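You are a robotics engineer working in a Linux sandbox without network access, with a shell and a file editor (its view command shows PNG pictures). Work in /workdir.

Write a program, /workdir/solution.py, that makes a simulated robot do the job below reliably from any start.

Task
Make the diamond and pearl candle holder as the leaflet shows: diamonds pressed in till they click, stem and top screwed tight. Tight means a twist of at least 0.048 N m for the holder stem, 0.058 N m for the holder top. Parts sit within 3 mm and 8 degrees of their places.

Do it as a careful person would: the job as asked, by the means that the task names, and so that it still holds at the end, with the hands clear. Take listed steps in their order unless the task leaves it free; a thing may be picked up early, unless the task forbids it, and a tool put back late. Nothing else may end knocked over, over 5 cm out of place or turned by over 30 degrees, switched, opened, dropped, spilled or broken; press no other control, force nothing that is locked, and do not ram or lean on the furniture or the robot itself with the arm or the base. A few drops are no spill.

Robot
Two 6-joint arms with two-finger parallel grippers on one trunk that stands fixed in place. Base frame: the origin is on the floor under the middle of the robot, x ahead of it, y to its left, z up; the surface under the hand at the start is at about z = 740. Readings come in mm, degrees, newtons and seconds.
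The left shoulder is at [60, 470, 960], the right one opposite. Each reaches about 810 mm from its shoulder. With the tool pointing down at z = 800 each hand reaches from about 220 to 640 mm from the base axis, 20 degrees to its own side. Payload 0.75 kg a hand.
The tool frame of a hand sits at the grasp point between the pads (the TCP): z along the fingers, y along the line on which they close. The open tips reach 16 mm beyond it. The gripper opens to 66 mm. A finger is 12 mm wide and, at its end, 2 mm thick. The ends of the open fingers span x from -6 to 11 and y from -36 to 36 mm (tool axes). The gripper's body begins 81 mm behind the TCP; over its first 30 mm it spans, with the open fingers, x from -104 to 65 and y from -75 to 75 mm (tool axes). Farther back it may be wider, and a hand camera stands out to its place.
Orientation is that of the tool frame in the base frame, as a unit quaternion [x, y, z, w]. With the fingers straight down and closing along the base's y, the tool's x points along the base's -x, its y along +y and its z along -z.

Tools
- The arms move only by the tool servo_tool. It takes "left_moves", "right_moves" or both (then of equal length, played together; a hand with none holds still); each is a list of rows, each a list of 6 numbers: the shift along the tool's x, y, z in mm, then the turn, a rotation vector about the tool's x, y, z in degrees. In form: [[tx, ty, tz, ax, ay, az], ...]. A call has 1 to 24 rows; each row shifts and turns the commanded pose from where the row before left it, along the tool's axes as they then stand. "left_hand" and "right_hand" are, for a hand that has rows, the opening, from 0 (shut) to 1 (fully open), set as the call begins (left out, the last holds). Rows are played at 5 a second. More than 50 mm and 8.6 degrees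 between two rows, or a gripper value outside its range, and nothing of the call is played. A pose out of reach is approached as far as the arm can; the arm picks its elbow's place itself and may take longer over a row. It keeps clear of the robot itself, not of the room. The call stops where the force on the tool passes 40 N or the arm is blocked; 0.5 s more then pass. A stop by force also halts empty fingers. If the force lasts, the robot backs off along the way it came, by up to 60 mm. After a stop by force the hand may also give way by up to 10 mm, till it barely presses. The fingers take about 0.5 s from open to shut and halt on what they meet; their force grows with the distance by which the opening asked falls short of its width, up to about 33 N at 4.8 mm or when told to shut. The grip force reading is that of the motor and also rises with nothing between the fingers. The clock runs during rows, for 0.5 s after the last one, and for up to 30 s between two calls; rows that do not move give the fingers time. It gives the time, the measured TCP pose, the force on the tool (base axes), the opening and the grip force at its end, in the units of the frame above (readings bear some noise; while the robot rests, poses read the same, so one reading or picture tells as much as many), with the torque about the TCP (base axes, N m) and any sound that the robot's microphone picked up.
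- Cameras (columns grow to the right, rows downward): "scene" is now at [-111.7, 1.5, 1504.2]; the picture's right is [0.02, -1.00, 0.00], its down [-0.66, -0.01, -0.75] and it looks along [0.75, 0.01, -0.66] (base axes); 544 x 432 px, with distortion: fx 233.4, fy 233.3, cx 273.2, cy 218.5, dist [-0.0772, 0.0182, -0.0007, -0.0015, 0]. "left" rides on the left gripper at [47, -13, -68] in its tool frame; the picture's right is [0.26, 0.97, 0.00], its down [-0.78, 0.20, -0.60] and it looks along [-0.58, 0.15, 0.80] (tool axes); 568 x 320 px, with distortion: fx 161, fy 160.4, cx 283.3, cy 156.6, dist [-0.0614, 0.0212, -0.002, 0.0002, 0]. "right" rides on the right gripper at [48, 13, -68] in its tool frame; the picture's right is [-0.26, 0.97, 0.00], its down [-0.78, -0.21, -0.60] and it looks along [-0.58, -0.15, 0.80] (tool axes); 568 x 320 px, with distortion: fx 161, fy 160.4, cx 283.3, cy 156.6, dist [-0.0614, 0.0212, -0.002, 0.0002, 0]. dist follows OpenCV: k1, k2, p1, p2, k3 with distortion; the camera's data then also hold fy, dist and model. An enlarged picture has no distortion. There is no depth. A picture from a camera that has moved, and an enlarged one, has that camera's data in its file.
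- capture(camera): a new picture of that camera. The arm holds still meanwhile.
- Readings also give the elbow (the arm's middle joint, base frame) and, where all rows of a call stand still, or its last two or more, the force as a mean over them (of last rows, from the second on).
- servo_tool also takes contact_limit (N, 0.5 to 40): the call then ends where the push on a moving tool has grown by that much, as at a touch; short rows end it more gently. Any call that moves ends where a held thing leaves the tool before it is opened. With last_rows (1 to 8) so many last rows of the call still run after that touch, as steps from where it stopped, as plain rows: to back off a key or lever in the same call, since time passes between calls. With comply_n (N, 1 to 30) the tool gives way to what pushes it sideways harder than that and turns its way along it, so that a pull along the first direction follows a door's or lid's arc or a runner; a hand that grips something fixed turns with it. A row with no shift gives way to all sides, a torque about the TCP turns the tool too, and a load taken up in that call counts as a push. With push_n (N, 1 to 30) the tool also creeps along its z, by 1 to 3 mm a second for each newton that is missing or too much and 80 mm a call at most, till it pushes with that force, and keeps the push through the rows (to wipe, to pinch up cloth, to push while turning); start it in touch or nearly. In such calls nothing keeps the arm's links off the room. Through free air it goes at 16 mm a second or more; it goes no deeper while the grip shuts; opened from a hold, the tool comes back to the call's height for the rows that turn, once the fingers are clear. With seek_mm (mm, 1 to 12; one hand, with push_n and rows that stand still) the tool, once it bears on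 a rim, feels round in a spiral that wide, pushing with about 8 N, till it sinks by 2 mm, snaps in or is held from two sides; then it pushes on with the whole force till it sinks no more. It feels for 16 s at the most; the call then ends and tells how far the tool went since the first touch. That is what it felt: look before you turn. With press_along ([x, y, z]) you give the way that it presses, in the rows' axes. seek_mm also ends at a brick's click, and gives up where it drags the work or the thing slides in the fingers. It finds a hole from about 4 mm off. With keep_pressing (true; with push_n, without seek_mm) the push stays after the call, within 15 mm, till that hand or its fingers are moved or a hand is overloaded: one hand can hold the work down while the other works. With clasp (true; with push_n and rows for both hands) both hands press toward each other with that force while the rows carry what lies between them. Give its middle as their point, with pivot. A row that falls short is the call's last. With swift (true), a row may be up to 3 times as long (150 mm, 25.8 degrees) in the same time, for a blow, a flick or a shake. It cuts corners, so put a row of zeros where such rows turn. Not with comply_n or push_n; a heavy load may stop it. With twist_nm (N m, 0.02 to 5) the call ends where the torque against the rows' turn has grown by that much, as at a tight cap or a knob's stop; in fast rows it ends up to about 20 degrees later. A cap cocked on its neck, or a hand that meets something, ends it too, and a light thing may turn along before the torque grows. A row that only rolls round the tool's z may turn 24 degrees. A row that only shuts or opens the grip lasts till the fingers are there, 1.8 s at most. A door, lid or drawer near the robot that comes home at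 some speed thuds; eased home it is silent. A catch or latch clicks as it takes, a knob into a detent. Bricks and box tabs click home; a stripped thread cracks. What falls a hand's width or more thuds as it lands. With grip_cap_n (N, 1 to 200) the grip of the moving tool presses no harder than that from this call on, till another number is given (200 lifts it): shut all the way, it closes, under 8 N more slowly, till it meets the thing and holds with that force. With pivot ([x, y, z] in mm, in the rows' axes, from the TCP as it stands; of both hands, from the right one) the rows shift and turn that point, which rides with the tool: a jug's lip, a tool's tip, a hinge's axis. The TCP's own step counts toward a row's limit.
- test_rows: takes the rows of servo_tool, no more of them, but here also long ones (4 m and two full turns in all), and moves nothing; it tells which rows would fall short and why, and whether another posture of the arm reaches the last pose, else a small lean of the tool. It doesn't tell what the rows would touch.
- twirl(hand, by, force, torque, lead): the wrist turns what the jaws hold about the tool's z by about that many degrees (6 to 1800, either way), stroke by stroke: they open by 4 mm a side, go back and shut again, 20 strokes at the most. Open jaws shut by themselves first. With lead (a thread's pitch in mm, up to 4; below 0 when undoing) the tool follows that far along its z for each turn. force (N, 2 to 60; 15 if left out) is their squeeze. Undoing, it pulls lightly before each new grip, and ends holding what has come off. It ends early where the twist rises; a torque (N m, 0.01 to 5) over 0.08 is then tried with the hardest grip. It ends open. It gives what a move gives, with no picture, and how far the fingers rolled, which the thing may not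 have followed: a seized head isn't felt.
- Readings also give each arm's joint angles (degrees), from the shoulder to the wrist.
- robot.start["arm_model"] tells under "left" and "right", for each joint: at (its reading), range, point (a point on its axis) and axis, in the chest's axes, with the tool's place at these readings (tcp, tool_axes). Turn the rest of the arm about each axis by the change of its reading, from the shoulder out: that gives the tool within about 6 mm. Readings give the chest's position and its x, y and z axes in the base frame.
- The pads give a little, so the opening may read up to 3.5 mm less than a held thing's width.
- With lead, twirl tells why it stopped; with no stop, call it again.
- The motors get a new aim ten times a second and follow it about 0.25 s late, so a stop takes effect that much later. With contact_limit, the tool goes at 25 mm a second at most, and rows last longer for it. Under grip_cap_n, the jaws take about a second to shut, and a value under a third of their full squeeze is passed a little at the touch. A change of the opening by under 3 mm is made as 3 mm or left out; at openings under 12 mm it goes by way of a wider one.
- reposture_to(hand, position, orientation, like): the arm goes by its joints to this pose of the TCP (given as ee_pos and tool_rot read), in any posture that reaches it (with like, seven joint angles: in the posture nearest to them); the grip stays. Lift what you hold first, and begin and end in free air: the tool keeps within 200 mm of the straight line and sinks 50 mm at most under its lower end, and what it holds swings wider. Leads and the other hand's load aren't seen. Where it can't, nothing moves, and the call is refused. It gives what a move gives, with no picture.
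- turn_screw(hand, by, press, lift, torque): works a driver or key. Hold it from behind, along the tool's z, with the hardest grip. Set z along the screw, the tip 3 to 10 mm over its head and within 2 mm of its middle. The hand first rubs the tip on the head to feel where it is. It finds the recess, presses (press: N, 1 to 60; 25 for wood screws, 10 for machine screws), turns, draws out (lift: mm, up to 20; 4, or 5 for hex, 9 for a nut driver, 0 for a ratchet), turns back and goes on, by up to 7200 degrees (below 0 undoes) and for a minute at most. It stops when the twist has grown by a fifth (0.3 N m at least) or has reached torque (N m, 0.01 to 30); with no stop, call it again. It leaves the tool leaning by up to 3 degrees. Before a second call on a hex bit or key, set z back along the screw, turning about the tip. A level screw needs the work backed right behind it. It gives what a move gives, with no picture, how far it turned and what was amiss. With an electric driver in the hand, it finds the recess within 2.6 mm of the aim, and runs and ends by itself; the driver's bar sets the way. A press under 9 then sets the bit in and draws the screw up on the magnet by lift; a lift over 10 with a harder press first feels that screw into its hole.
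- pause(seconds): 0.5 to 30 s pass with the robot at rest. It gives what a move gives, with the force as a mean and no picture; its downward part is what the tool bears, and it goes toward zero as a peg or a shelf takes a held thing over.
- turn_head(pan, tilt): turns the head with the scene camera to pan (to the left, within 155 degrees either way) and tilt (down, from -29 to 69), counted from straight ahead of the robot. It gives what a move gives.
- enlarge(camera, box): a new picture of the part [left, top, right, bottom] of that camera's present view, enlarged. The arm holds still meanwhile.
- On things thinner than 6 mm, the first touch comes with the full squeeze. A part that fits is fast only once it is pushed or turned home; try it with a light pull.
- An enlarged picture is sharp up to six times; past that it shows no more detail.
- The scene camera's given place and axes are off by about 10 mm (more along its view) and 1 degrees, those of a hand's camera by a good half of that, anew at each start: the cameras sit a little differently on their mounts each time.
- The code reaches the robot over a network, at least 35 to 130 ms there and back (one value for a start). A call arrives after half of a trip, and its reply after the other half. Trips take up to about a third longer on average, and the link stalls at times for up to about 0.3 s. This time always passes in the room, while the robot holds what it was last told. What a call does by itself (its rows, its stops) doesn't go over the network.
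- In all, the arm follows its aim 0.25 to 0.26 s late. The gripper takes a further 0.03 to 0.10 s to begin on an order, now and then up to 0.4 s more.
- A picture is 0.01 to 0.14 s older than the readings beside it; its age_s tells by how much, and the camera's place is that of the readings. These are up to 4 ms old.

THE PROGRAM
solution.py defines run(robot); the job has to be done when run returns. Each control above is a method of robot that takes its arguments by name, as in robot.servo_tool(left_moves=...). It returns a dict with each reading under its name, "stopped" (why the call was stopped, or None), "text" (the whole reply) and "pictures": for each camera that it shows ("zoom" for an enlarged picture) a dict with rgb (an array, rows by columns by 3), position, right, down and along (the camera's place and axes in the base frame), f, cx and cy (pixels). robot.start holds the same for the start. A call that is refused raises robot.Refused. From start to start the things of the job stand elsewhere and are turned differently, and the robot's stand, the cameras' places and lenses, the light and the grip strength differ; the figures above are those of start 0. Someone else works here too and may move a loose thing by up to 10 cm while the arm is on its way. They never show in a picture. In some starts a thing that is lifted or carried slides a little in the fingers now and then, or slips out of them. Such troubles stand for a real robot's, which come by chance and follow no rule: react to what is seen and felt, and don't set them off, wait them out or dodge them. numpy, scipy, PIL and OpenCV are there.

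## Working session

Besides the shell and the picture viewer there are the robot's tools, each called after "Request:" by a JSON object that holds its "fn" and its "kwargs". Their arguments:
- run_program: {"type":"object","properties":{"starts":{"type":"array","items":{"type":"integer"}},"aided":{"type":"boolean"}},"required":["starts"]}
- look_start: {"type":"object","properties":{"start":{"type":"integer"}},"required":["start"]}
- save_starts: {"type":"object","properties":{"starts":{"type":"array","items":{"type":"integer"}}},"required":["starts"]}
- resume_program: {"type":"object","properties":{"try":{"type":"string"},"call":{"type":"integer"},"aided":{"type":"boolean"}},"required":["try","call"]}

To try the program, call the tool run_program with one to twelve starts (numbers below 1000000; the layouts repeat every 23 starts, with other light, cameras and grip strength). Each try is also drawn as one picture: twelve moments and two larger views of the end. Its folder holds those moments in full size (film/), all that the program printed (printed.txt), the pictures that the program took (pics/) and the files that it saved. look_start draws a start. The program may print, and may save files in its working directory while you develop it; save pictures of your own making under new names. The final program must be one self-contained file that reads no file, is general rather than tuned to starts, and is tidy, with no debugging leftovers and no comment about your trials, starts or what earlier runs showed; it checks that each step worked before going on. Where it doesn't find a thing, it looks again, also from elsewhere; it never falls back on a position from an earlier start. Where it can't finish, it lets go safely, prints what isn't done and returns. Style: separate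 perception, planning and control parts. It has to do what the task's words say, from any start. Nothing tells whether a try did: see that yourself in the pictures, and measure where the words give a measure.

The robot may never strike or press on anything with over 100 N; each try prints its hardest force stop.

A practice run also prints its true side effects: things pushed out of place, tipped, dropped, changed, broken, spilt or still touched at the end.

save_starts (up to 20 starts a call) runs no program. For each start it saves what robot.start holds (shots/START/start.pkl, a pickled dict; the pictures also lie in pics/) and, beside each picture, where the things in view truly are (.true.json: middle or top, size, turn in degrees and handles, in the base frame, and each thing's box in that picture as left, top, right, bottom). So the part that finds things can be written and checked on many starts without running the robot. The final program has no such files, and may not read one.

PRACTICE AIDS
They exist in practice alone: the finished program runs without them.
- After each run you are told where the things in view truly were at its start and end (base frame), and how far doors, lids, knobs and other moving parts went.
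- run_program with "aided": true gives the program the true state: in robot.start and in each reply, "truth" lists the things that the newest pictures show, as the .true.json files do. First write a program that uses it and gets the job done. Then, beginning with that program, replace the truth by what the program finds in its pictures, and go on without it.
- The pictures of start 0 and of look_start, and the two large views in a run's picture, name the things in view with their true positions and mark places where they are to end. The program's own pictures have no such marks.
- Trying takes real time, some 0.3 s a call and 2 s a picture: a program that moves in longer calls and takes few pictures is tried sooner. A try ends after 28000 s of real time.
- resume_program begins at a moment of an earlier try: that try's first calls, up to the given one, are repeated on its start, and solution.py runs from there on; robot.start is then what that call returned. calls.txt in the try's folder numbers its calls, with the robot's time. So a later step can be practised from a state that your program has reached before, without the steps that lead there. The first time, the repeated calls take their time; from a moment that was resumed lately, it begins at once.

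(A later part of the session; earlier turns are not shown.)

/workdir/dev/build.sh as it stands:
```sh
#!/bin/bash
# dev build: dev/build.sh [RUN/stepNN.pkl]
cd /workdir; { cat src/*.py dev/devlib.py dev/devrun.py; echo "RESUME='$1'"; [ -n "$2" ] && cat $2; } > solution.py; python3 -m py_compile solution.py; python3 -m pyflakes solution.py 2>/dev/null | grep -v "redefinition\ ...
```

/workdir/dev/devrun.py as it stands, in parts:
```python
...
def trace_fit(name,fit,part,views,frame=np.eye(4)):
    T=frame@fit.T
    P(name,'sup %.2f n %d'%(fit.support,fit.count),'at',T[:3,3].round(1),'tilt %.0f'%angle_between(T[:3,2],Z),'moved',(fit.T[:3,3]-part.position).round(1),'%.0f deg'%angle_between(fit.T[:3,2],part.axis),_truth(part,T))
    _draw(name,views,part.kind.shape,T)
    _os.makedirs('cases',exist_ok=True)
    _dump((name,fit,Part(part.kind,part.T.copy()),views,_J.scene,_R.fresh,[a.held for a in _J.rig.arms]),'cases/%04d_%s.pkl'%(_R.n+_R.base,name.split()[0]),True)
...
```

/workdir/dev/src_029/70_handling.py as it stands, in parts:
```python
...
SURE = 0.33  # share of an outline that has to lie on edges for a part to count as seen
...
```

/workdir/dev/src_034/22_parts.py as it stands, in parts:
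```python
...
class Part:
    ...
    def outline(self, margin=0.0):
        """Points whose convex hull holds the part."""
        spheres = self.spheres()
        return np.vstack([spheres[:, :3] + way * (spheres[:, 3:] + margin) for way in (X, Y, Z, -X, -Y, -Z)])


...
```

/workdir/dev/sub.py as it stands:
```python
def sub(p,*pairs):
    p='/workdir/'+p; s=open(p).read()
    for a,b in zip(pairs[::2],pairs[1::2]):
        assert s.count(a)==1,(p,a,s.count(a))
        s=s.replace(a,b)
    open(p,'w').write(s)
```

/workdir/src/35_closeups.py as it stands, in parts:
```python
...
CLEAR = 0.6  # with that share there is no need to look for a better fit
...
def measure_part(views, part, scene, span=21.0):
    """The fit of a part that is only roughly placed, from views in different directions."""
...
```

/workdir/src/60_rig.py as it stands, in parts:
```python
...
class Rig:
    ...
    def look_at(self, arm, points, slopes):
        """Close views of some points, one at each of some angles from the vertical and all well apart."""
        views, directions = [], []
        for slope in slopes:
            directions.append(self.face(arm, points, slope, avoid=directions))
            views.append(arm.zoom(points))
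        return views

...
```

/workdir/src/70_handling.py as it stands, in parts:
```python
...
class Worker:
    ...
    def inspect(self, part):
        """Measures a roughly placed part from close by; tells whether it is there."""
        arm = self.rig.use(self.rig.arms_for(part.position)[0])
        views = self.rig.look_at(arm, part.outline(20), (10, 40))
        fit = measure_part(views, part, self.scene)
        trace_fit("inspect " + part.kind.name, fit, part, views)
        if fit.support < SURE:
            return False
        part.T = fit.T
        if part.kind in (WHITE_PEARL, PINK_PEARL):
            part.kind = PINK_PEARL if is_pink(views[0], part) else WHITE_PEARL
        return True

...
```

View /tmp/o.png

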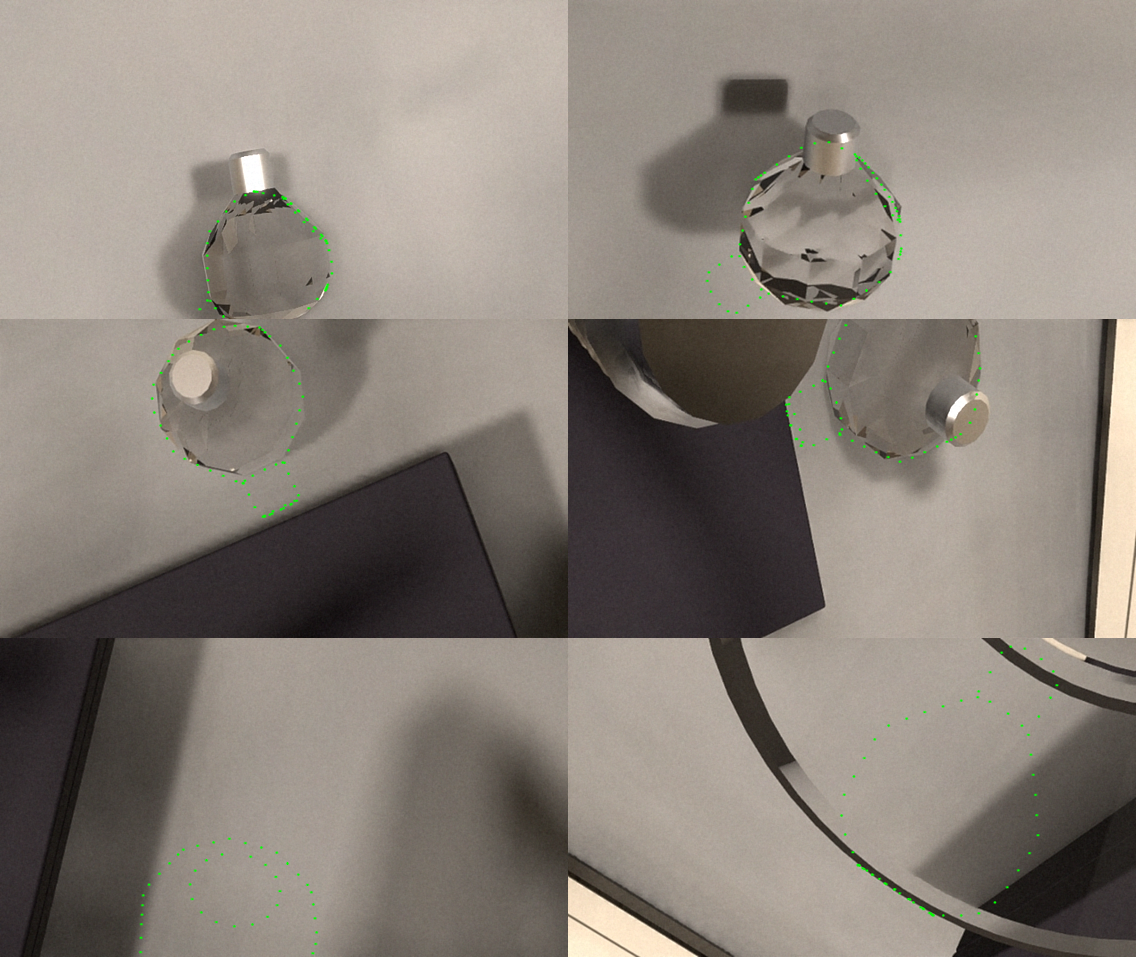

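```bash
cd /workdir; python3 - <<'E'
exec(open('dev/sub.py').read())
sub('src/70_handling.py',
'''        views = self.rig.look_at(arm, part.outline(20), (10, 40))
        fit = measure_part(views, part, self.scene)
        trace_fit("inspect " + part.kind.name, fit, part, views)
        if fit.support < SURE:
            return False
        part.T = fit.T
''','''        for _ in range(2):
            views = self.rig.look_at(arm, part.outline(20), (10, 40))
            fit = measure_part(views, part, self.scene)
            trace_fit("inspect " + part.kind.name, fit, part, views)
            part.T = fit.T if fit.support > SURE / 2 else part.T
            if not SURE / 2 < fit.support < 0.9 * CLEAR:
                break
        if fit.support < SURE:
            return False
''')
E
grep "=== STEP\|END" runs/034_start0/o.txt; dev/build.sh
```

```text
[0] === STEP 0 None t 0 cpu 0 wall 0
[56] === STEP 1 diamond t 113 cpu 4 wall 60
[153] === STEP 2 diamond t 266 cpu 18 wall 176
[226] === STEP 3 diamond t 383 cpu 38 wall 279
[270] === STEP 4 diamond t 450 cpu 46 wall 334
[390] === STEP 5 diamond t 641 cpu 89 wall 524
[486] === STEP 6 diamond t 791 cpu 108 wall 643
[571] === STEP 7 holder stem t 912 cpu 128 wall 759
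[676] === STEP 8 white pearl t 1099 cpu 136 wall 959
[878] END t 1343 cpu 183 wall 1159 left 6
```

Request:
{"fn": "run_program", "kwargs": {"starts": [0,3,1,2], "aided": true}}

```text
start 0: the program ran to its end; ended at 1591 s after 986 calls; force stops 0; side effects: none; picture: runs/035_start0/film.png
truly, at the start (base frame, mm): holder foot middle [524.0, -93.0, 749.0], turned 24.0 degrees; large white pearl middle [456.0, -255.0, 762.0], turned -80.0 degrees; large pink pearl middle [441.0, -326.0, 762.0], turned 176.0 degrees; large white pearl middle [522.0, -368.0, 762.0], turned -18.0 degrees; pearl band middle [602.0, -350.0, 759.0], turned -80.0 degrees; votive candle middle [540.0, -424.0, 767.0], turned 127.0 degrees; large diamond middle [506.0, 285.0, 750.0], turned -106.0 degrees; large diamond middle [474.0, 121.0, 761.0], turned -91.0 degrees; large diamond middle [344.0, 57.0, 750.0], turned -37.0 degrees; large diamond middle [486.0, 211.0, 753.0], turned 117.0 degrees; large diamond middle [423.0, 141.0, 750.0], turned -111.0 degrees; large diamond middle [523.0, 68.0, 761.0], turned -91.0 degrees; holder stem middle [584.0, 118.0, 793.0], turned -91.0 degrees; holder top middle [566.0, -268.0, 776.0], turned -34.0 degrees; pearl stand middle [535.0, -303.0, 750.0], turned -80.0 degrees; diamond stand middle [529.0, 120.0, 747.0], turned -91.0 degrees
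truly, at the end (base frame, mm): holder foot middle [308.0, -34.0, 749.0], turned 43.0 degrees; large white pearl middle [308.0, -34.0, 778.0], turned -65.0 degrees; large pink pearl middle [308.0, -34.0, 799.0], turned -151.0 degrees; large white pearl middle [308.0, -35.0, 820.0], turned 62.0 degrees; pearl band middle [308.0, -34.0, 857.0], turned -16.0 degrees; votive candle middle [540.0, -424.0, 767.0], turned 127.0 degrees; large diamond middle [301.0, -4.0, 763.0], turned -154.0 degrees; large diamond middle [338.0, -43.0, 763.0], turned 176.0 degrees; large diamond middle [330.0, -13.0, 763.0], turned -37.0 degrees; large diamond middle [278.0, -25.0, 763.0], turned 38.0 degrees; large diamond middle [315.0, -65.0, 763.0], turned 88.0 degrees; large diamond middle [285.0, -56.0, 763.0], turned -114.0 degrees; holder stem middle [308.0, -34.0, 794.0], turned -156.0 degrees; holder top middle [308.0, -34.0, 854.0], turned 52.0 degrees; pearl stand middle [535.0, -303.0, 750.0], turned -80.0 degrees
Trying again: a diamond has not clicked
Trying again: the diamond is not in its place
Trying again: the pearl band is not in its place
Trying again: no pearl band is to be had
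Trying again: no pearl band is to be had
Trying again: no pearl band is to be had
Trying again: no pearl band is to be had
Trying again: no pearl band is to be had
Trying again: no pearl band is to be had
Trying again: no pearl band is to be had
Trying again: no pearl band is to be had
Trying again: no pearl band is to be had
Not done: pearl band, candle

start 3: the program ran to its end; ended at 813 s after 485 calls; force stops 0; side effects: none; picture: runs/035_start3/film.png
truly, at the start (base frame, mm): holder foot middle [469.0, -4.0, 749.0], turned -172.0 degrees; large white pearl middle [493.0, -123.0, 762.0], turned -108.0 degrees; large pink pearl middle [587.0, -206.0, 762.0], turned -138.0 degrees; large white pearl middle [483.0, -356.0, 750.0], turned 44.0 degrees; pearl band middle [584.0, -313.0, 755.0], turned 134.0 degrees; votive candle middle [506.0, -267.0, 779.0], turned 104.0 degrees; large diamond middle [599.0, 356.0, 749.0], turned -87.0 degrees; large diamond middle [465.0, 220.0, 761.0], turned -90.0 degrees; large diamond middle [465.0, 168.0, 761.0], turned -90.0 degrees; large diamond middle [457.0, 335.0, 749.0], turned 53.0 degrees; large diamond middle [626.0, 168.0, 753.0], turned -34.0 degrees; large diamond middle [515.0, 168.0, 761.0], turned -90.0 degrees; holder stem middle [575.0, 220.0, 793.0], turned -90.0 degrees; holder top middle [520.0, 107.0, 764.0], turned -113.0 degrees; pearl stand middle [535.0, -203.0, 750.0], turned -85.0 degrees; diamond stand middle [520.0, 220.0, 747.0], turned -90.0 degrees
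truly, at the end (base frame, mm): holder foot middle [339.0, 3.0, 749.0], turned -148.0 degrees; large white pearl middle [493.0, -123.0, 762.0], turned -108.0 degrees; large pink pearl middle [587.0, -206.0, 762.0], turned -138.0 degrees; large white pearl middle [483.0, -356.0, 750.0], turned 44.0 degrees; pearl band middle [584.0, -313.0, 755.0], turned 134.0 degrees; votive candle middle [506.0, -267.0, 779.0], turned 104.0 degrees; large diamond middle [312.0, 18.0, 763.0], turned -123.0 degrees; large diamond middle [313.0, -13.0, 763.0], turned 160.0 degrees; large diamond middle [340.0, -28.0, 763.0], turned -85.0 degrees; large diamond middle [367.0, -11.0, 763.0], turned -8.0 degrees; large diamond middle [626.0, 168.0, 753.0], turned -34.0 degrees; large diamond middle [366.0, 20.0, 763.0], turned -138.0 degrees; holder stem middle [575.0, 220.0, 793.0], turned -90.0 degrees; holder top middle [520.0, 107.0, 764.0], turned -113.0 degrees; diamond stand middle [520.0, 220.0, 747.0], turned -90.0 degrees; pearl stand middle [535.0, -203.0, 750.0], turned -85.0 degrees
Trying again: the diamond is no longer where it was
Trying again: no diamond is to be had
Trying again: no diamond is to be had
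Trying again: no diamond is to be had
Trying again: no diamond is to be had
Trying again: no diamond is to be had
Trying again: no diamond is to be had
Trying again: no diamond is to be had
Trying again: no diamond is to be had
Trying again: no diamond is to be had
Not done: diamond, holder stem, white pearl, pink pearl, white pearl, holder top, pearl band, candle

start 1: the program ran to its end; ended at 1412 s after 849 calls; force stops 0; side effects: none; picture: runs/035_start1/film.png
truly, at the start (base frame, mm): holder foot middle [555.0, -149.0, 749.0], turned 65.0 degrees; large white pearl middle [465.0, -290.0, 762.0], turned -90.0 degrees; large pink pearl middle [465.0, -350.0, 762.0], turned -90.0 degrees; large white pearl middle [557.0, -350.0, 762.0], turned 107.0 degrees; pearl band middle [582.0, -436.0, 759.0], turned 28.0 degrees; votive candle middle [462.0, -491.0, 767.0], turned 34.0 degrees; large diamond middle [508.0, 174.0, 750.0], turned 160.0 degrees; large diamond middle [409.0, -15.0, 750.0], turned 147.0 degrees; large diamond middle [465.0, 18.0, 761.0], turned -90.0 degrees; large diamond middle [556.0, 243.0, 750.0], turned 74.0 degrees; large diamond middle [515.0, 70.0, 761.0], turned -90.0 degrees; large diamond middle [531.0, -36.0, 749.0], turned -131.0 degrees; holder stem middle [575.0, 70.0, 793.0], turned -90.0 degrees; holder top middle [541.0, -286.0, 776.0], turned 99.0 degrees; diamond stand middle [520.0, 70.0, 747.0], turned -90.0 degrees; pearl stand middle [535.0, -350.0, 750.0], turned -90.0 degrees
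truly, at the end (base frame, mm): holder foot middle [322.0, 2.0, 749.0], turned 97.0 degrees; large white pearl middle [465.0, -290.0, 762.0], turned -90.0 degrees; large pink pearl middle [465.0, -350.0, 762.0], turned -90.0 degrees; large white pearl middle [557.0, -350.0, 762.0], turned 107.0 degrees; pearl band middle [582.0, -436.0, 759.0], turned 28.0 degrees; votive candle middle [462.0, -491.0, 767.0], turned 34.0 degrees; large diamond middle [350.0, -10.0, 763.0], turned 20.0 degrees; large diamond middle [346.0, 21.0, 763.0], turned -101.0 degrees; large diamond middle [326.0, -29.0, 763.0], turned -107.0 degrees; large diamond middle [293.0, 14.0, 763.0], turned 68.0 degrees; large diamond middle [297.0, -17.0, 763.0], turned -110.0 degrees; large diamond middle [318.0, 33.0, 763.0], turned 139.0 degrees; holder stem middle [322.0, 2.0, 794.0], turned -158.0 degrees; holder top middle [541.0, -286.0, 776.0], turned 99.0 degrees; pearl stand middle [535.0, -350.0, 750.0], turned -90.0 degrees
Trying again: the holder stem does not go into its place
Trying again: the holder stem does not get tight
Trying again: the holder stem is not in its place
Trying again: no holder stem is to be had
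Trying again: no holder stem is to be had
Trying again: the holder stem is no longer where it was
Trying again: no holder stem is to be had
Trying again: no holder stem is to be had
Trying again: no holder stem is to be had
Trying again: no holder stem is to be had
Not done: holder stem, white pearl, pink pearl, white pearl, holder top, pearl band, candle

start 2: the program ran to its end; ended at 1477 s after 891 calls; force stops 0; side effects: none; picture: runs/035_start2/film.png
truly, at the start (base frame, mm): holder foot middle [556.0, -10.0, 749.0], turned 133.0 degrees; large white pearl middle [495.0, -126.0, 751.0], turned 15.0 degrees; large pink pearl middle [600.0, -304.0, 762.0], turned 150.0 degrees; large white pearl middle [443.0, -329.0, 762.0], turned -2.0 degrees; pearl band middle [531.0, -312.0, 759.0], turned 88.0 degrees; votive candle middle [510.0, -379.0, 767.0], turned -112.0 degrees; large diamond middle [518.0, 331.0, 750.0], turned 153.0 degrees; large diamond middle [465.0, 170.0, 761.0], turned -90.0 degrees; large diamond middle [465.0, 118.0, 761.0], turned -90.0 degrees; large diamond middle [533.0, 278.0, 750.0], turned -50.0 degrees; large diamond middle [382.0, 137.0, 750.0], turned 90.0 degrees; large diamond middle [515.0, 118.0, 761.0], turned -90.0 degrees; holder stem middle [575.0, 170.0, 793.0], turned -90.0 degrees; holder top middle [593.0, -195.0, 776.0], turned -90.0 degrees; pearl stand middle [535.0, -250.0, 750.0], turned -90.0 degrees; diamond stand middle [520.0, 170.0, 747.0], turned -90.0 degrees
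truly, at the end (base frame, mm): holder foot middle [341.0, -5.0, 749.0], turned 145.0 degrees; large white pearl middle [341.0, -6.0, 820.0], turned -31.0 degrees; large pink pearl middle [341.0, -6.0, 799.0], turned -176.0 degrees; large white pearl middle [340.0, -5.0, 778.0], turned 49.0 degrees; pearl band middle [341.0, -6.0, 857.0], turned 63.0 degrees; votive candle middle [339.0, -6.0, 878.0], turned -21.0 degrees; large diamond middle [344.0, 25.0, 763.0], turned -169.0 degrees; large diamond middle [369.0, 8.0, 763.0], turned -155.0 degrees; large diamond middle [338.0, -36.0, 763.0], turned -134.0 degrees; large diamond middle [316.0, 13.0, 763.0], turned 60.0 degrees; large diamond middle [366.0, -23.0, 763.0], turned 79.0 degrees; large diamond middle [313.0, -18.0, 763.0], turned -79.0 degrees; holder stem middle [341.0, -5.0, 794.0], turned -119.0 degrees; holder top middle [341.0, -5.0, 854.0], turned 14.0 degrees; pearl stand middle [535.0, -249.0, 750.0], turned -90.0 degrees
Trying again: the holder is no longer where it was
Trying again: the holder is no longer where it was
Trying again: no holder top is to be had
Trying again: the holder is no longer where it was
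```

```bash
cd /workdir; grep "=== STEP\|TROUBLE\|END" runs/035_start0/o.txt | cut -c1-120 | head -24; awk '/STEP 8/,0' runs/035_start0/o.txt | grep -v "found\|\] holder\|grasp" | cut -c1-200 | head -90
```

```text
[0] === STEP 0 None t 0 cpu 0 wall 0
[56] === STEP 1 diamond t 113 cpu 4 wall 68
[160] TROUBLE a diamond has not clicked
[175] TROUBLE the diamond is not in its place
[239] === STEP 2 diamond t 409 cpu 54 wall 326
[301] === STEP 3 diamond t 520 cpu 77 wall 428
[347] === STEP 4 diamond t 590 cpu 87 wall 485
[408] === STEP 5 diamond t 715 cpu 126 wall 604
[478] === STEP 6 diamond t 814 cpu 139 wall 689
[545] === STEP 7 holder stem t 906 cpu 149 wall 777
[648] === STEP 8 white pearl t 1102 cpu 160 wall 973
[687] === STEP 9 pink pearl t 1157 cpu 169 wall 1024
[721] === STEP 10 white pearl t 1206 cpu 178 wall 1070
[757] === STEP 11 holder top t 1259 cpu 188 wall 1121
[865] === STEP 12 pearl band t 1465 cpu 201 wall 1374
[903] TROUBLE the pearl band is not in its place
[914] TROUBLE no pearl band is to be had
[923] TROUBLE no pearl band is to be had
[932] TROUBLE no pearl band is to be had
[941] TROUBLE no pearl band is to be had
[950] TROUBLE no pearl band is to be had
[959] TROUBLE no pearl band is to be had
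[968] TROUBLE no pearl band is to be had
[977] TROUBLE no pearl band is to be had
[648] === STEP 8 white pearl t 1102 cpu 160 wall 973
[663] inspect white pearl sup 0.96 n 313 at [ 458.6 -254.3  762.8] tilt 0 moved [-0.8  1.8  0.8] 1 deg err [2.6 0.7 0.8] truetilt 0
[665]   confirm sup 0.98 n 164 at [ 458.9 -254.2  763.1] tilt 1 moved [0.2 0.  0.3] 0 deg err [2.9 0.8 1.1] truetilt 0
[667]   reach reaching for the white pearl [-0.05 -0.74 -0.54] None
[668]   shut 21.6
[671]   held sup 0.95 n 110 at [261.8 -89.3 790.4] tilt 1 moved [ 0.2 -0.  -0.1] 0 deg err [1.8 0.7 0.4] truetilt 0
[673]   holder sup 0.50 n 782 at [310.9 -32.  740.3] tilt 0 moved [-0.3  1.4  0.3] 0 deg err [1.9 1.  0.3] truetilt 0 yawerr 0
[678]   over miss [ 0.7 -0.1  0. ] F [0.1, 0.8, 3.6] gap 21.6 
[679]   in miss [ 0.2 -0.3 -6.4] F [0.1, 1.1, 3.3] gap 21.6 
[680]   down miss [0.3 0.7 0.4] F [0.5, 0.6, 3.6] gap 21.6 
[686]   holder sup 0.53 n 861 at [311.1 -32.7 739.2] tilt 0 moved [ 0.2 -0.7 -1.1] 0 deg err [ 2.1  0.3 -0.8] truetilt 0 yawerr 1
[687]   sits sup 0.85 n 141 at [311.1 -31.7 777.9] tilt 1 moved [0.  1.  0.7] 1 deg err [ 2.1  0.3 -0.1] truetilt 0
[687] === STEP 9 pink pearl t 1157 cpu 169 wall 1024
[701] inspect pink pearl sup 0.92 n 312 at [ 443.3 -324.9  763. ] tilt 1 moved [-0.3  1.8  0.8] 2 deg err [2.3 1.1 1. ] truetilt 0
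[703]   confirm sup 0.94 n 163 at [ 443.5 -324.8  763.1] tilt 1 moved [0.2 0.1 0. ] 0 deg err [2.5 1.2 1.1] truetilt 0
[705]   reach reaching for the pink pearl [-0.13  0.45 -0.17] None
[706]   shut 22.3
[709]   held sup 0.84 n 114 at [355.2 -89.9 786. ] tilt 0 moved [ 0.2 -0.1  0. ] 0 deg err [ 2.2  1.1 -0. ] truetilt 1
[711]   holder sup 0.56 n 731 at [310.9 -31.8 739.8] tilt 0 moved [-0.4  1.6 -0.2] 0 deg err [ 1.9  1.2 -0.2] truetilt 0 yawerr 1
[712]   over miss [-0.4  0.4 -0.5] F [0.7, 0.5, 2.8] gap 21.6 
[713]   in miss [ 0.1  0.1 -6.5] F [-0.1, 1.7, 2.7] gap 21.6 
[714]   down miss [-0.3 -0.5  0.5] F [0.2, 0.9, 2.5] gap 21.6 
[720]   holder sup 0.63 n 846 at [310.8 -32.3 740.2] tilt 0 moved [-0.1 -0.5  0.4] 0 deg err [1.8 0.7 0.2] truetilt 0 yawerr 0
[721]   sits sup 0.91 n 140 at [311.4 -32.2 799.1] tilt 1 moved [ 0.7  0.1 -0.1] 1 deg err [2.4 0.8 0.1] truetilt 0
[721] === STEP 10 white pearl t 1206 cpu 178 wall 1070
[735] inspect white pearl sup 0.85 n 332 at [ 524.5 -366.9  763.3] tilt 76 moved [-0.9  2.2  1.2] 76 deg err [2.5 1.1 1.3] truetilt 0
[737]   confirm sup 0.78 n 167 at [ 524.2 -367.1  762.9] tilt 77 moved [-0.3 -0.2 -0.4] 3 deg err [2.2 0.9 0.9] truetilt 0
[739]   reach reaching for the white pearl [ 0.01  0.58 -0.65] None
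[740]   shut 22.0
[743]   held sup 0.77 n 124 at [ 438.1 -454.6  787.9] tilt 175 moved [ 0.   0.1 -0. ] 102 deg err [2.1 0.4 0.9] truetilt 4
[745]   holder sup 0.50 n 766 at [310.8 -32.3 739.8] tilt 0 moved [-0.5  1.2 -0.2] 0 deg err [ 1.8  0.7 -0.2] truetilt 0 yawerr 1
[748]   over miss [-0.4  0.5 -0.6] F [0.2, -0.2, 2.9] gap 21.6 
[749]   in miss [-0.1  0.7 -6.7] F [-0.2, -0.3, 3.5] gap 21.6 
[750]   down miss [-0.5  0.2 -0.6] F [-1.2, 1.0, 3.4] gap 21.6 
[756]   holder sup 0.57 n 941 at [310.8 -32.1 740.1] tilt 0 moved [0.  0.2 0.3] 0 deg err [1.8 0.9 0.1] truetilt 0 yawerr 0
[757]   sits sup 0.82 n 139 at [310.3 -32.1 820.2] tilt 1 moved [-0.5  0.   0.1] 1 deg err [ 2.3 -0.1  0.2] truetilt 1
[757] === STEP 11 holder top t 1259 cpu 188 wall 1121
[771] inspect holder top sup 0.78 n 1404 at [ 568.5 -267.   775.8] tilt 0 moved [ 0.1  2.  -0.2] 0 deg err [ 2.5  1.  -0.2] truetilt 0
[774]   confirm sup 0.64 n 702 at [ 568.7 -267.2  775.4] tilt 0 moved [ 0.1 -0.2 -0.4] 0 deg err [ 2.7  0.8 -0.6] truetilt 0
[776]   reach reaching for the holder top [-0.37  0.34  0.  ] None
[777]   shut 45.0
[780]   held sup 0.45 n 577 at [ 313.1 -190.3  812. ] tilt 2 moved [ 0.1 -0.4 -0.2] 1 deg err [ 2.1  0.7 -1. ] truetilt 1
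[782]   holder sup 0.40 n 738 at [310.6 -32.1 738.9] tilt 0 moved [-0.9  1.4 -1.1] 0 deg err [ 1.6  0.9 -1.1] truetilt 0 yawerr 1
[787]   over miss [-0.6 -0.1 -0.8] F [-0.3, -0.1, 2.5] gap 45.0 
[788]   in miss [ 0.   0.1 -4.8] F [0.1, 0.6, 7.0] gap 45.0 
[789]   pressed miss [ 0.2  0.5 -0.7] F [1.3, 3.8, 13.2] gap 45.0 
[795]   holder sup 0.39 n 1532 at [310.9 -32.1 739.9] tilt 0 moved [ 0.3 -0.   0.9] 0 deg err [ 1.9  0.9 -0.1] truetilt 0 yawerr -0
[796]   sits sup 0.49 n 702 at [310.6 -32.4 858.1] tilt 0 moved [-0.3 -0.2  0.2] 0 deg err [1.6 0.6 0.1] truetilt 0
[798]   holder sup 0.39 n 1393 at [310.4 -32.2 742.9] tilt 0 moved [-0.4 -0.   3. ] 0 deg err [1.4 0.8 2.9] truetilt 0 yawerr -1
[800]   reach reaching for the holder top [ 1.03 -0.47  0.54] None
[801]   shut 44.3
[805]   stroke 310 310 0 [310.5 -32.2 879.6] F [-3.4, -4.6, 11.4] Mz 0.0 gap 44.3  foot [309.0, -33.0, 749.0] yaw 43 t0 stem [309.0, -33.0, 794.0] yaw 166 t0 top [308.0, -33.0, 857.0] yaw 30 t0
[811]   holder sup 0.36 n 1388 at [310.  -33.3 739.3] tilt 0 moved [-0.2 -0.7 -3.6] 0 deg err [ 2.   0.7 -0.7] truetilt 0 yawerr -0
[813]   reach reaching for the holder top [-1.09  0.3   0.11] None
[814]   shut 44.3
[818]   stroke 310 619 0 [310.5 -34.1 875.4] F [0.2, -0.6, 16.2] Mz 0.05 gap 44.3  foot [308.0, -34.0, 749.0] yaw 43 t0 stem [308.0, -34.0, 794.0] yaw 166 t0 top [308.0, -34.0, 856.0] yaw 81 t0
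[824]   holder sup 0.43 n 1388 at [310.1 -32.9 741.3] tilt 0 moved [-0.2  1.2  2. ] 0 deg err [2.1 1.1 1.3] truetilt 0 yawerr -0
[826]   reach reaching for the holder top [ 0.06 -1.02 -0.65] None
[827]   shut 44.3
[831]   stroke 310 929 0 [310.2 -33.2 875.1] F [2.6, 4.3, 16.0] Mz 0.05 gap 44.3  foot [308.0, -34.0, 749.0] yaw 43 t0 stem [308.0, -34.0, 794.0] yaw 166 t0 top [308.0, -34.0, 855.0] yaw 131 t0
[837]   holder sup 0.43 n 1390 at [309.9 -33.6 740.2] tilt 0 moved [-0.  -0.1 -1.1] 0 deg err [1.9 0.4 0.2] truetilt 0 yawerr -0
[839]   reach reaching for the holder top [-0.4   0.   -0.65] None
[840]   shut 44.3
[843]   stroke 112 1041 1 [309.9 -33.1 873.3] F [-2.0, -2.9, -1.1] Mz -0.04 gap 44.3 stopped in row 17 (right hand): the torque grew by the amoun foot [308.0, -34.0, 749.0] yaw 43 t0 stem [308.0, -34.
[848]   holder sup 0.42 n 1387 at [309.8 -33.3 739.6] tilt 0 moved [ 0.1 -0.1 -0.6] 0 deg err [ 1.8  0.7 -0.4] truetilt 0 yawerr -0
[850]   reach reaching for the holder top [ 0.01 -0.55  0.21] None
[851]   shut 45.0
[854]   stroke 7 1047 2 [309.9 -33.4 874.8] F [-2.6, -3.4, -1.2] Mz -0.05 gap 45.0 stopped in row 4 (right hand): the torque grew by the amount foot [308.0, -34.0, 749.0] yaw 43 t0 stem [308.0, -34.0,
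[858]   extra [309.9 -33.6 874.8] F [-0.6, -2.0, 6.3] Mz 0.16 gap 45.0  foot [308.0, -34.0, 749.0] yaw 43 t0 stem [308.0, -34.0, 794.0] yaw 161 t0 top [308.0, -34.0, 854.0] yaw 9 t0
[864]   holder sup 0.46 n 1535 at [310.  -33.6 739.8] tilt 0 moved [-0.1 -0.1  0.2] 0 deg err [ 2.   0.4 -0.2] truetilt 0 yawerr 0
[865]   sits sup 0.55 n 702 at [308.9 -33.3 854.2] tilt 1 moved [-1.1  0.3  0.4] 1 deg err [0.9 0.7 0.2] truetilt 0
[865] === STEP 12 pearl band t 1465 cpu 201 wall 1374
[880] inspect pearl band sup 0.66 n 807 at [ 604.6 -349.2  759. ] tilt 1 moved [-1.   2.1  0.5] 1 deg err [2.6 0.8 0. ] truetilt 0
[882]   confirm sup 0.63 n 411 at [ 604.8 -349.3  759. ] tilt 1 moved [ 0.3 -0.1  0. ] 1 deg err [2.8 0.7 0. ] truetilt 0
[884]   reach reaching for the pearl band [ 0.92 -1.38  1.98] None
[885]   shut 55.8
[888]   held sup 0.54 n 368 at [ 276.1 -120.5  804.3] tilt 2 moved [-0.2 -0.1 -0.4] 1 deg err [2.1 0.5 0.3] truetilt 1
[890]   holder sup 0.47 n 891 at [309.8 -33.6 739.2] tilt 0 moved [-1.6  1.7 -0.8] 0 deg err [ 1.8  0.4 -0.8] truetilt 0 yawerr 0
[895]   over miss [0.3 0.2 0. ] F [0.3, 0.2, 3.2] gap 55.8 
[896]   in miss [ 0.2 -0.2 -6. ] F [0.1, 0.4, 3.1] gap 55.8 
[897]   down miss [0.1 0.1 0.6] F [1.3, 1.3, 2.5] gap 55.8 
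[902]   holder sup 0.50 n 1587 at [309.6 -34.1 740. ] tilt 0 moved [-0.2 -0.5  0.8] 0 deg err [ 1.6 -0.1  0. ] truetilt 0 yawerr 0
[903]   sits sup 0.50 n 414 at [307.3 -31.8 857.6] tilt 1 moved [-2.3  2.3  0.5] 1 deg err [-0.7  2.2  0.6] truetilt 0
[903] TROUBLE the pearl band is not in its place
[914] TROUBLE no pearl band is to be had
[923] TROUBLE no pearl band is to be had
[932] TROUBLE no pearl band is to be had
[941] TROUBLE no pearl band is to be had
[950] TROUBLE no pearl band is to be had
[959] TROUBLE no pearl band is to be had
```

```bash
cd /workdir; f() { awk -F'[][]' -v a=$2 -v b=$3 '$2>=a && $2<=b' runs/$1/o.txt | grep -v "found\|\] holder" | cut -c1-${4:-190}; }; declare -f f > dev/f.sh; f 035_start0 120 239; echo; grep "=== STEP\|TROUBLE\|END" runs/035_start1/o.txt | cut -c1-100 | head -14
```

```text
[126] inspect diamond sup 0.68 n 385 at [299.9 139.9 750.1] tilt 61 moved [ 0.   0.1 -0.1] 3 deg err [ 2.5 -2.2 -0.7] truetilt 63
[126] grasp plan_grasp left 27.1 [39. 22.  4. -0.  9. 34.]
[128]   confirm sup 0.84 n 222 at [299.4 140.5 751.1] tilt 62 moved [-0.5  0.6  1. ] 1 deg err [ 2.  -1.6  0.4] truetilt 63
[130]   reach reaching for the diamond [-0.3   0.27  2.17] None
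[131]   shut 20.5
[134]   held sup 0.73 n 172 at [ 312.4 -100.3  791.4] tilt 10 moved [-0.1  0.1 -0. ] 2 deg err [ 1.1 -1.8 -1.2] truetilt 10
[136]   holder sup 0.56 n 482 at [309.1 -36.3 739. ] tilt 0 moved [-0.5 -2.9 -1.8] 0 deg err [ 1.1 -2.3 -1. ] truetilt 0 yawerr -0
[141]   over miss [-0.2  0.2  0.3] F [1.0, -1.5, 3.3] gap 20.5 
[142]   in miss [-0.2  0.4 -5.9] F [-3.2, 9.7, 3.4] gap 20.5 
[149]   holder sup 0.65 n 619 at [310.2 -34.2 740.6] tilt 0 moved [1.1 2.1 1.7] 0 deg err [ 2.2 -0.2  0.6] truetilt 0 yawerr -0
[150]   sits sup 0.67 n 169 at [318.3 -63.7 767.3] tilt 1 moved [0.2 0.5 0.2] 1 deg err [ 2.3  0.4 -0.3] truetilt 0
[153]   holder sup 0.55 n 599 at [309.  -34.  740.4] tilt 0 moved [-1.3  0.2 -0.2] 0 deg err [2.  1.  0.4] truetilt 0 yawerr -0
[155]   reach reaching for a diamond [-1.02 -1.46  0.55] None
[156]   press 15 [0.7, -2.3, 18.9] [ 1.62 -1.87 -0.45] 
[157]   press 6 [0.1, -3.4, 17.9] [ 5.02 -4.53 -5.98] 
[158]   press 6 [5.5, 4.3, 24.5] [ 4.81 -4.42 -6.17] 
[159]   press 6 [-0.1, -2.0, 27.7] [ 4.52 -4.33 -6.27] 
[160] TROUBLE a diamond has not clicked
[174]   holder sup 0.65 n 614 at [308.4 -35.4 740.8] tilt 0 moved [0.1 0.8 0.8] 0 deg err [ 2.4 -0.4  0.8] truetilt 0 yawerr 0
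[175]   sits sup 0.31 n 169 at [318.2 -69.2 767.4] tilt 1 moved [ 3.2 -3.5  0.2] 1 deg err [-104.7 -210.2   13.8] truetilt 90
[175] TROUBLE the diamond is not in its place
[190] inspect diamond sup 0.59 n 382 at [ 348.5 -549.4  750. ] tilt 179 moved [ 0.7  1.  -0.6] 89 deg err [2.6 0.6 0.6] truetilt 180
[190] grasp plan_grasp right 344.0 [ 30. 151.   4.   0.   9.  34.]
[192]   confirm sup 0.73 n 191 at [ 348.6 -549.6  749.5] tilt 179 moved [ 0.1 -0.1 -0.5] 1 deg err [2.6 0.4 0.1] truetilt 180
[194]   reach reaching for the diamond [-0.56 -0.79  0.48] None
[195]   shut 20.5
[198]   held sup 0.75 n 136 at [ 356.1 -490.5  793.4] tilt 179 moved [ 0.2 -0.1 -0.1] 2 deg err [2.1 0.5 0. ] truetilt 180
[201]   reach putting the diamond down [0.01 0.78 0.61] None
[208] inspect diamond sup 0.62 n 385 at [ 480.  -507.4  750.8] tilt 61 moved [-0.  -8.2 -1.3] 36 deg err [3.  0.4 0.1] truetilt 63
[208] grasp plan_grasp right 19.4 [30. 31.  4.  0.  9. 34.]
[210]   confirm sup 0.81 n 213 at [ 479.9 -507.2  751.2] tilt 61 moved [-0.1  0.2  0.3] 1 deg err [2.8 0.6 0.5] truetilt 63
[212]   reach reaching for the diamond [-0.61 -0.49 -0.36] None
[213]   shut 20.5
[216]   held sup 0.85 n 152 at [359.4  10.6 789.9] tilt 19 moved [ 0.7  0.1 -1.1] 0 deg err [2.5 0.4 1.5] truetilt 21
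[218]   holder sup 0.67 n 587 at [308.5 -34.8 740.5] tilt 0 moved [0.1 1.4 0.5] 0 deg err [2.5 0.2 0.5] truetilt 0 yawerr 0
[225]   over miss [ 0.3 -0.5  1.8] F [2.0, 1.1, 3.1] gap 20.5 
[226]   in miss [ 0.4 -0.4 -6.6] F [-6.0, -7.4, 4.0] gap 20.5 
[232]   holder sup 0.60 n 659 at [308.7 -35.2 740.5] tilt 0 moved [ 0.2 -0.4  0. ] 0 deg err [ 2.7 -0.2  0.5] truetilt 0 yawerr 0
[233]   sits sup 0.74 n 167 at [331.2 -13.6 767.5] tilt 1 moved [-0.5  0.8  0.5] 1 deg err [ 2.2  1.5 -0.1] truetilt 0
[235]   holder sup 0.56 n 620 at [307.9 -34.7 740.5] tilt 0 moved [-0.8  0.4  0. ] 0 deg err [1.9 0.3 0.5] truetilt 0 yawerr 0
[237]   reach reaching for a diamond [-0.12 -1.07 -0.37] None
[238]   press 15 [-3.3, -4.4, 18.2] [ 0.35 -1.04 -1.48] snap
[239] === STEP 2 diamond t 409 cpu 54 wall 326

[0] === STEP 0 None t 0 cpu 0 wall 0
[59] === STEP 1 diamond t 110 cpu 4 wall 67
[165] === STEP 2 diamond t 281 cpu 23 wall 205
[207] === STEP 3 diamond t 342 cpu 35 wall 263
[271] === STEP 4 diamond t 453 cpu 56 wall 367
[327] === STEP 5 diamond t 532 cpu 68 wall 436
[395] === STEP 6 diamond t 649 cpu 95 wall 548
[465] === STEP 7 holder stem t 758 cpu 113 wall 647
[520] TROUBLE the holder stem does not go into its place
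[690] TROUBLE the holder stem does not get tight
[707] TROUBLE the holder stem is not in its place
[727] TROUBLE no holder stem is to be had
[746] TROUBLE no holder stem is to be had
[768] TROUBLE the holder stem is no longer where it was
```

```bash
cd /workdir; . dev/f.sh; grep -h "  press " runs/035_*/o.txt | cut -c1-90; f 035_start1 500 707 200 | grep -v "holder sup\|shut\|reach"
```

```text
[156]   press 15 [0.7, -2.3, 18.9] [ 1.62 -1.87 -0.45] 
[157]   press 6 [0.1, -3.4, 17.9] [ 5.02 -4.53 -5.98] 
[158]   press 6 [5.5, 4.3, 24.5] [ 4.81 -4.42 -6.17] 
[159]   press 6 [-0.1, -2.0, 27.7] [ 4.52 -4.33 -6.27] 
[238]   press 15 [-3.3, -4.4, 18.2] [ 0.35 -1.04 -1.48] snap
[298]   press 15 [-3.2, -4.8, 19.1] [ 0.44 -0.82 -0.18] 
[299]   press 6 [-0.6, -1.3, 25.0] [ 0.56 -0.13 -0.18] 
[300]   press 6 [1.2, 1.6, 31.3] [ 0.46 -0.55 -1.08] snap
[345]   press 15 [-3.2, 6.5, 17.4] [-0.03  1.26 -1.  ] 
[346]   press 6 [0.9, -2.5, 20.8] [ 0.24  0.3  -1.26] snap
[406]   press 15 [-0.1, 0.6, 18.3] [ 0.01 -1.23  0.58] 
[407]   press 6 [-2.3, 5.4, 24.6] [ 0.28 -0.33 -0.05] snap
[475]   press 15 [-5.3, 10.6, 19.7] [ 0.8  -0.37  0.87] 
[476]   press 6 [-3.6, 6.4, 27.2] [ 0.89 -0.48  0.81] 
[477]   press 6 [-2.4, 3.0, 32.9] [ 1.06  1.23 -0.03] snap
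[542]   press 15 [-0.1, -2.6, 20.9] [0.06 0.09 0.09] 
[543]   press 6 [0.5, -2.5, 26.7] [-0.07  0.08  0.12] 
[544]   press 6 [-2.3, 1.2, 31.0] [-0.37  0.31 -0.82] snap
[162]   press 15 [1.6, 1.8, 21.7] [-0.28  0.33  0.88] 
[163]   press 6 [-5.1, -7.6, 24.2] [-0.27  0.43  0.88] 
[164]   press 6 [-2.3, -2.5, 31.6] [-0.35  0.24 -0.02] snap
[206]   press 15 [-2.1, 5.4, 19.4] [ 0.32 -0.65 -0.46] snap
[268]   press 15 [3.9, -7.1, 20.3] [0.87 0.02 0.72] 
[269]   press 6 [-2.0, 3.3, 24.8] [0.86 0.09 0.62] 
[270]   press 6 [-5.3, 9.0, 26.0] [ 0.57  0.42 -0.38] snap
[326]   press 15 [-0.1, 1.7, 17.2] [-0.24 -1.56 -1.45] snap
[392]   press 15 [-1.5, -1.5, 20.3] [1.46 0.31 0.2 ] 
[393]   press 6 [-3.7, -6.1, 23.9] [1.38 0.16 0.16] 
[394]   press 6 [1.3, 2.0, 32.3] [ 0.48 -0.28 -0.57] snap
[462]   press 15 [0.7, 0.1, 20.9] [-0.   -0.44 -0.14] 
[463]   press 6 [-3.0, 5.3, 23.8] [-0.11 -0.35 -0.24] 
[464]   press 6 [-2.4, 5.5, 28.5] [-0.05  0.74 -0.85] snap
[144]   press 15 [-2.9, -4.5, 17.4] [ 0.58  0.42 -0.8 ] 
[145]   press 6 [-1.6, -3.1, 23.9] [ 0.43  0.82 -0.88] 
[146]   press 6 [-0.4, -2.1, 28.0] [ 0.26  0.08 -1.7 ] snap
[193]   press 15 [-1.1, 2.9, 19.6] [ 0.56  0.38 -1.22] snap
[238]   press 15 [1.3, -1.8, 18.7] [ 0.17  0.11 -0.79] 
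[239]   press 6 [-5.5, 7.9, 23.3] [ 0.27  0.11 -0.79] 
[240]   press 6 [2.9, -5.1, 31.4] [ 0.53 -0.23 -1.59] snap
[286]   press 15 [0.0, -1.1, 18.7] [ 0.04 -1.32 -0.01] 
[287]   press 6 [-0.2, 1.3, 26.6] [ 0.62 -0.69 -0.85] snap
[350]   press 15 [-0.5, 2.0, 16.4] [ 0.25 -0.53 -0.94] snap
[419]   press 15 [-1.2, 0.8, 19.5] [-1.    0.01 -0.78] snap
[118]   press 15 [-6.9, 12.0, 18.2] [-0.05  2.09 -0.83] snap
[160]   press 15 [-5.1, 8.0, 18.6] [ 0.08 -0.15 -0.36] 
[161]   press 6 [0.1, 0.4, 23.9] [ 0.29 -0.18 -0.45] 
[162]   press 6 [-1.8, 3.2, 28.3] [ 0.17 -0.54 -1.38] snap
[203]   press 15 [-0.8, 0.0, 18.5] [-0.62 -0.29 -1.5 ] snap
[254]   press 15 [0.4, 0.9, 19.4] [ 0.56 -0.46 -0.08] 
[255]   press 6 [1.6, -1.6, 25.2] [ 0.45  0.43 -0.99] snap
[307]   press 15 [-3.2, 5.5, 17.2] [ 0.38 -0.01 -1.12] snap
[500]   in miss [ 3.4 -1.7  1.9] F [-1.7, 4.0, 10.3] gap 6.5 
[508]   over miss [-2.3 -1.3 -0.2] F [0.8, -1.1, 5.6] gap 6.7 
[509]   in miss [ 0.2 -2.6  2.1] F [-4.4, 7.2, 10.4] gap 6.7 
[517]   over miss [ 1.2 -1.8  0.9] F [0.7, -1.7, 2.9] gap 6.7 
[518]   in miss [ 2.  -2.8  1.9] F [-1.6, 2.7, 9.0] gap 6.7 
[520] TROUBLE the holder stem does not go into its place
[535]   held sup 0.85 n 72 at [326.  157.1 817.2] tilt 3 moved [-1.4 -0.2  0. ] 3 deg err [5.  3.1 2.2] truetilt 3
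[544]   over miss [-0.9  0.4  0.3] F [-0.2, 0.2, 2.9] gap 6.7 
[545]   in miss [ 0.2 -0.1 -2.6] F [-0.7, 3.3, 8.1] gap 6.7 
[546]   pressed miss [ 0.5 -0.3  1.2] F [-1.0, 2.6, 13.8] gap 6.7 
[553]   sits sup 0.66 n 308 at [330.1   1.4 798.4] tilt 0 moved [ 0.6 -0.2 -0.2] 0 deg err [6.1 2.4 0.4] truetilt 0
[562]   stroke 309 309 0 [326.9   4.1 817.1] F [2.8, -3.9, 16.3] Mz 0.01 gap 6.7  foot [324.0, -1.0, 749.0] yaw 100 t0 stem [324.0, -1.0, 797.0] yaw 158 t0
[575]   stroke 309 618 0 [327.5   3.1 816.4] F [1.3, -1.4, 16.4] Mz -0.01 gap 6.5  foot [324.0, -1.0, 749.0] yaw 100 t0 stem [324.0, -1.0, 796.0] yaw -150 t0
[587]   stroke 309 927 0 [326.7   3.8 816.7] F [-1.0, 0.5, 14.6] Mz 0.05 gap 6.5  foot [324.0, -1.0, 749.0] yaw 100 t0 stem [324.0, -1.0, 795.0] yaw -99 t0
[600]   stroke 309 1236 0 [327.    3.7 809.9] F [5.3, -9.4, 12.0] Mz 0.07 gap 6.7  foot [324.0, -1.0, 749.0] yaw 100 t0 stem [324.0, -1.0, 794.0] yaw 111 t0
[616]   stroke 43 1279 1 [332.3   4.5 814. ] F [-2.1, 3.5, -1.4] Mz -0.09 gap 6.5 stopped in row 7 (left hand): the torque grew by the amount  foot [324.0, -1.0, 749.0] yaw 100 t0 stem [324.0, -1.0, 7
[632]   stroke 309 1588 0 [327.    3.9 806. ] F [6.6, -10.1, 9.2] Mz 0.08 gap 6.5  foot [323.0, 0.0, 749.0] yaw 99 t0 stem [323.0, 0.0, 794.0] yaw 105 t0
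[644]   stroke 33 1621 1 [331.3   6.5 813. ] F [-3.3, 4.3, -1.8] Mz -0.11 gap 6.5 stopped in row 6 (left hand): the torque grew by the amount  foot [323.0, 0.0, 749.0] yaw 99 t0 stem [323.0, 0.0, 794.
[660]   stroke 309 1930 0 [325.5   5.4 805.8] F [-0.4, 0.5, 6.0] Mz 0.14 gap 6.5  foot [323.0, 0.0, 749.0] yaw 99 t0 stem [323.0, 0.0, 794.0] yaw 105 t0
[671]   stroke 25 1955 1 [330.3   6.  813.2] F [-2.9, 5.1, -1.1] Mz -0.12 gap 6.7 stopped in row 5 (left hand): the torque grew by the amount  foot [323.0, 0.0, 749.0] yaw 99 t0 stem [323.0, 0.0, 794.
[687]   stroke 309 2264 0 [326.4   5.4 806. ] F [7.2, -10.5, 10.6] Mz 0.01 gap 6.5  foot [322.0, 2.0, 749.0] yaw 97 t0 stem [322.0, 2.0, 794.0] yaw 105 t0
[690] TROUBLE the holder stem does not get tight
[707]   sits sup 0.63 n 309 at [326.1   6.3 796.1] tilt 1 moved [-3.   2.9 -0.4] 1 deg err [4.1 4.3 2.1] truetilt 0
[707] TROUBLE the holder stem is not in its place
```

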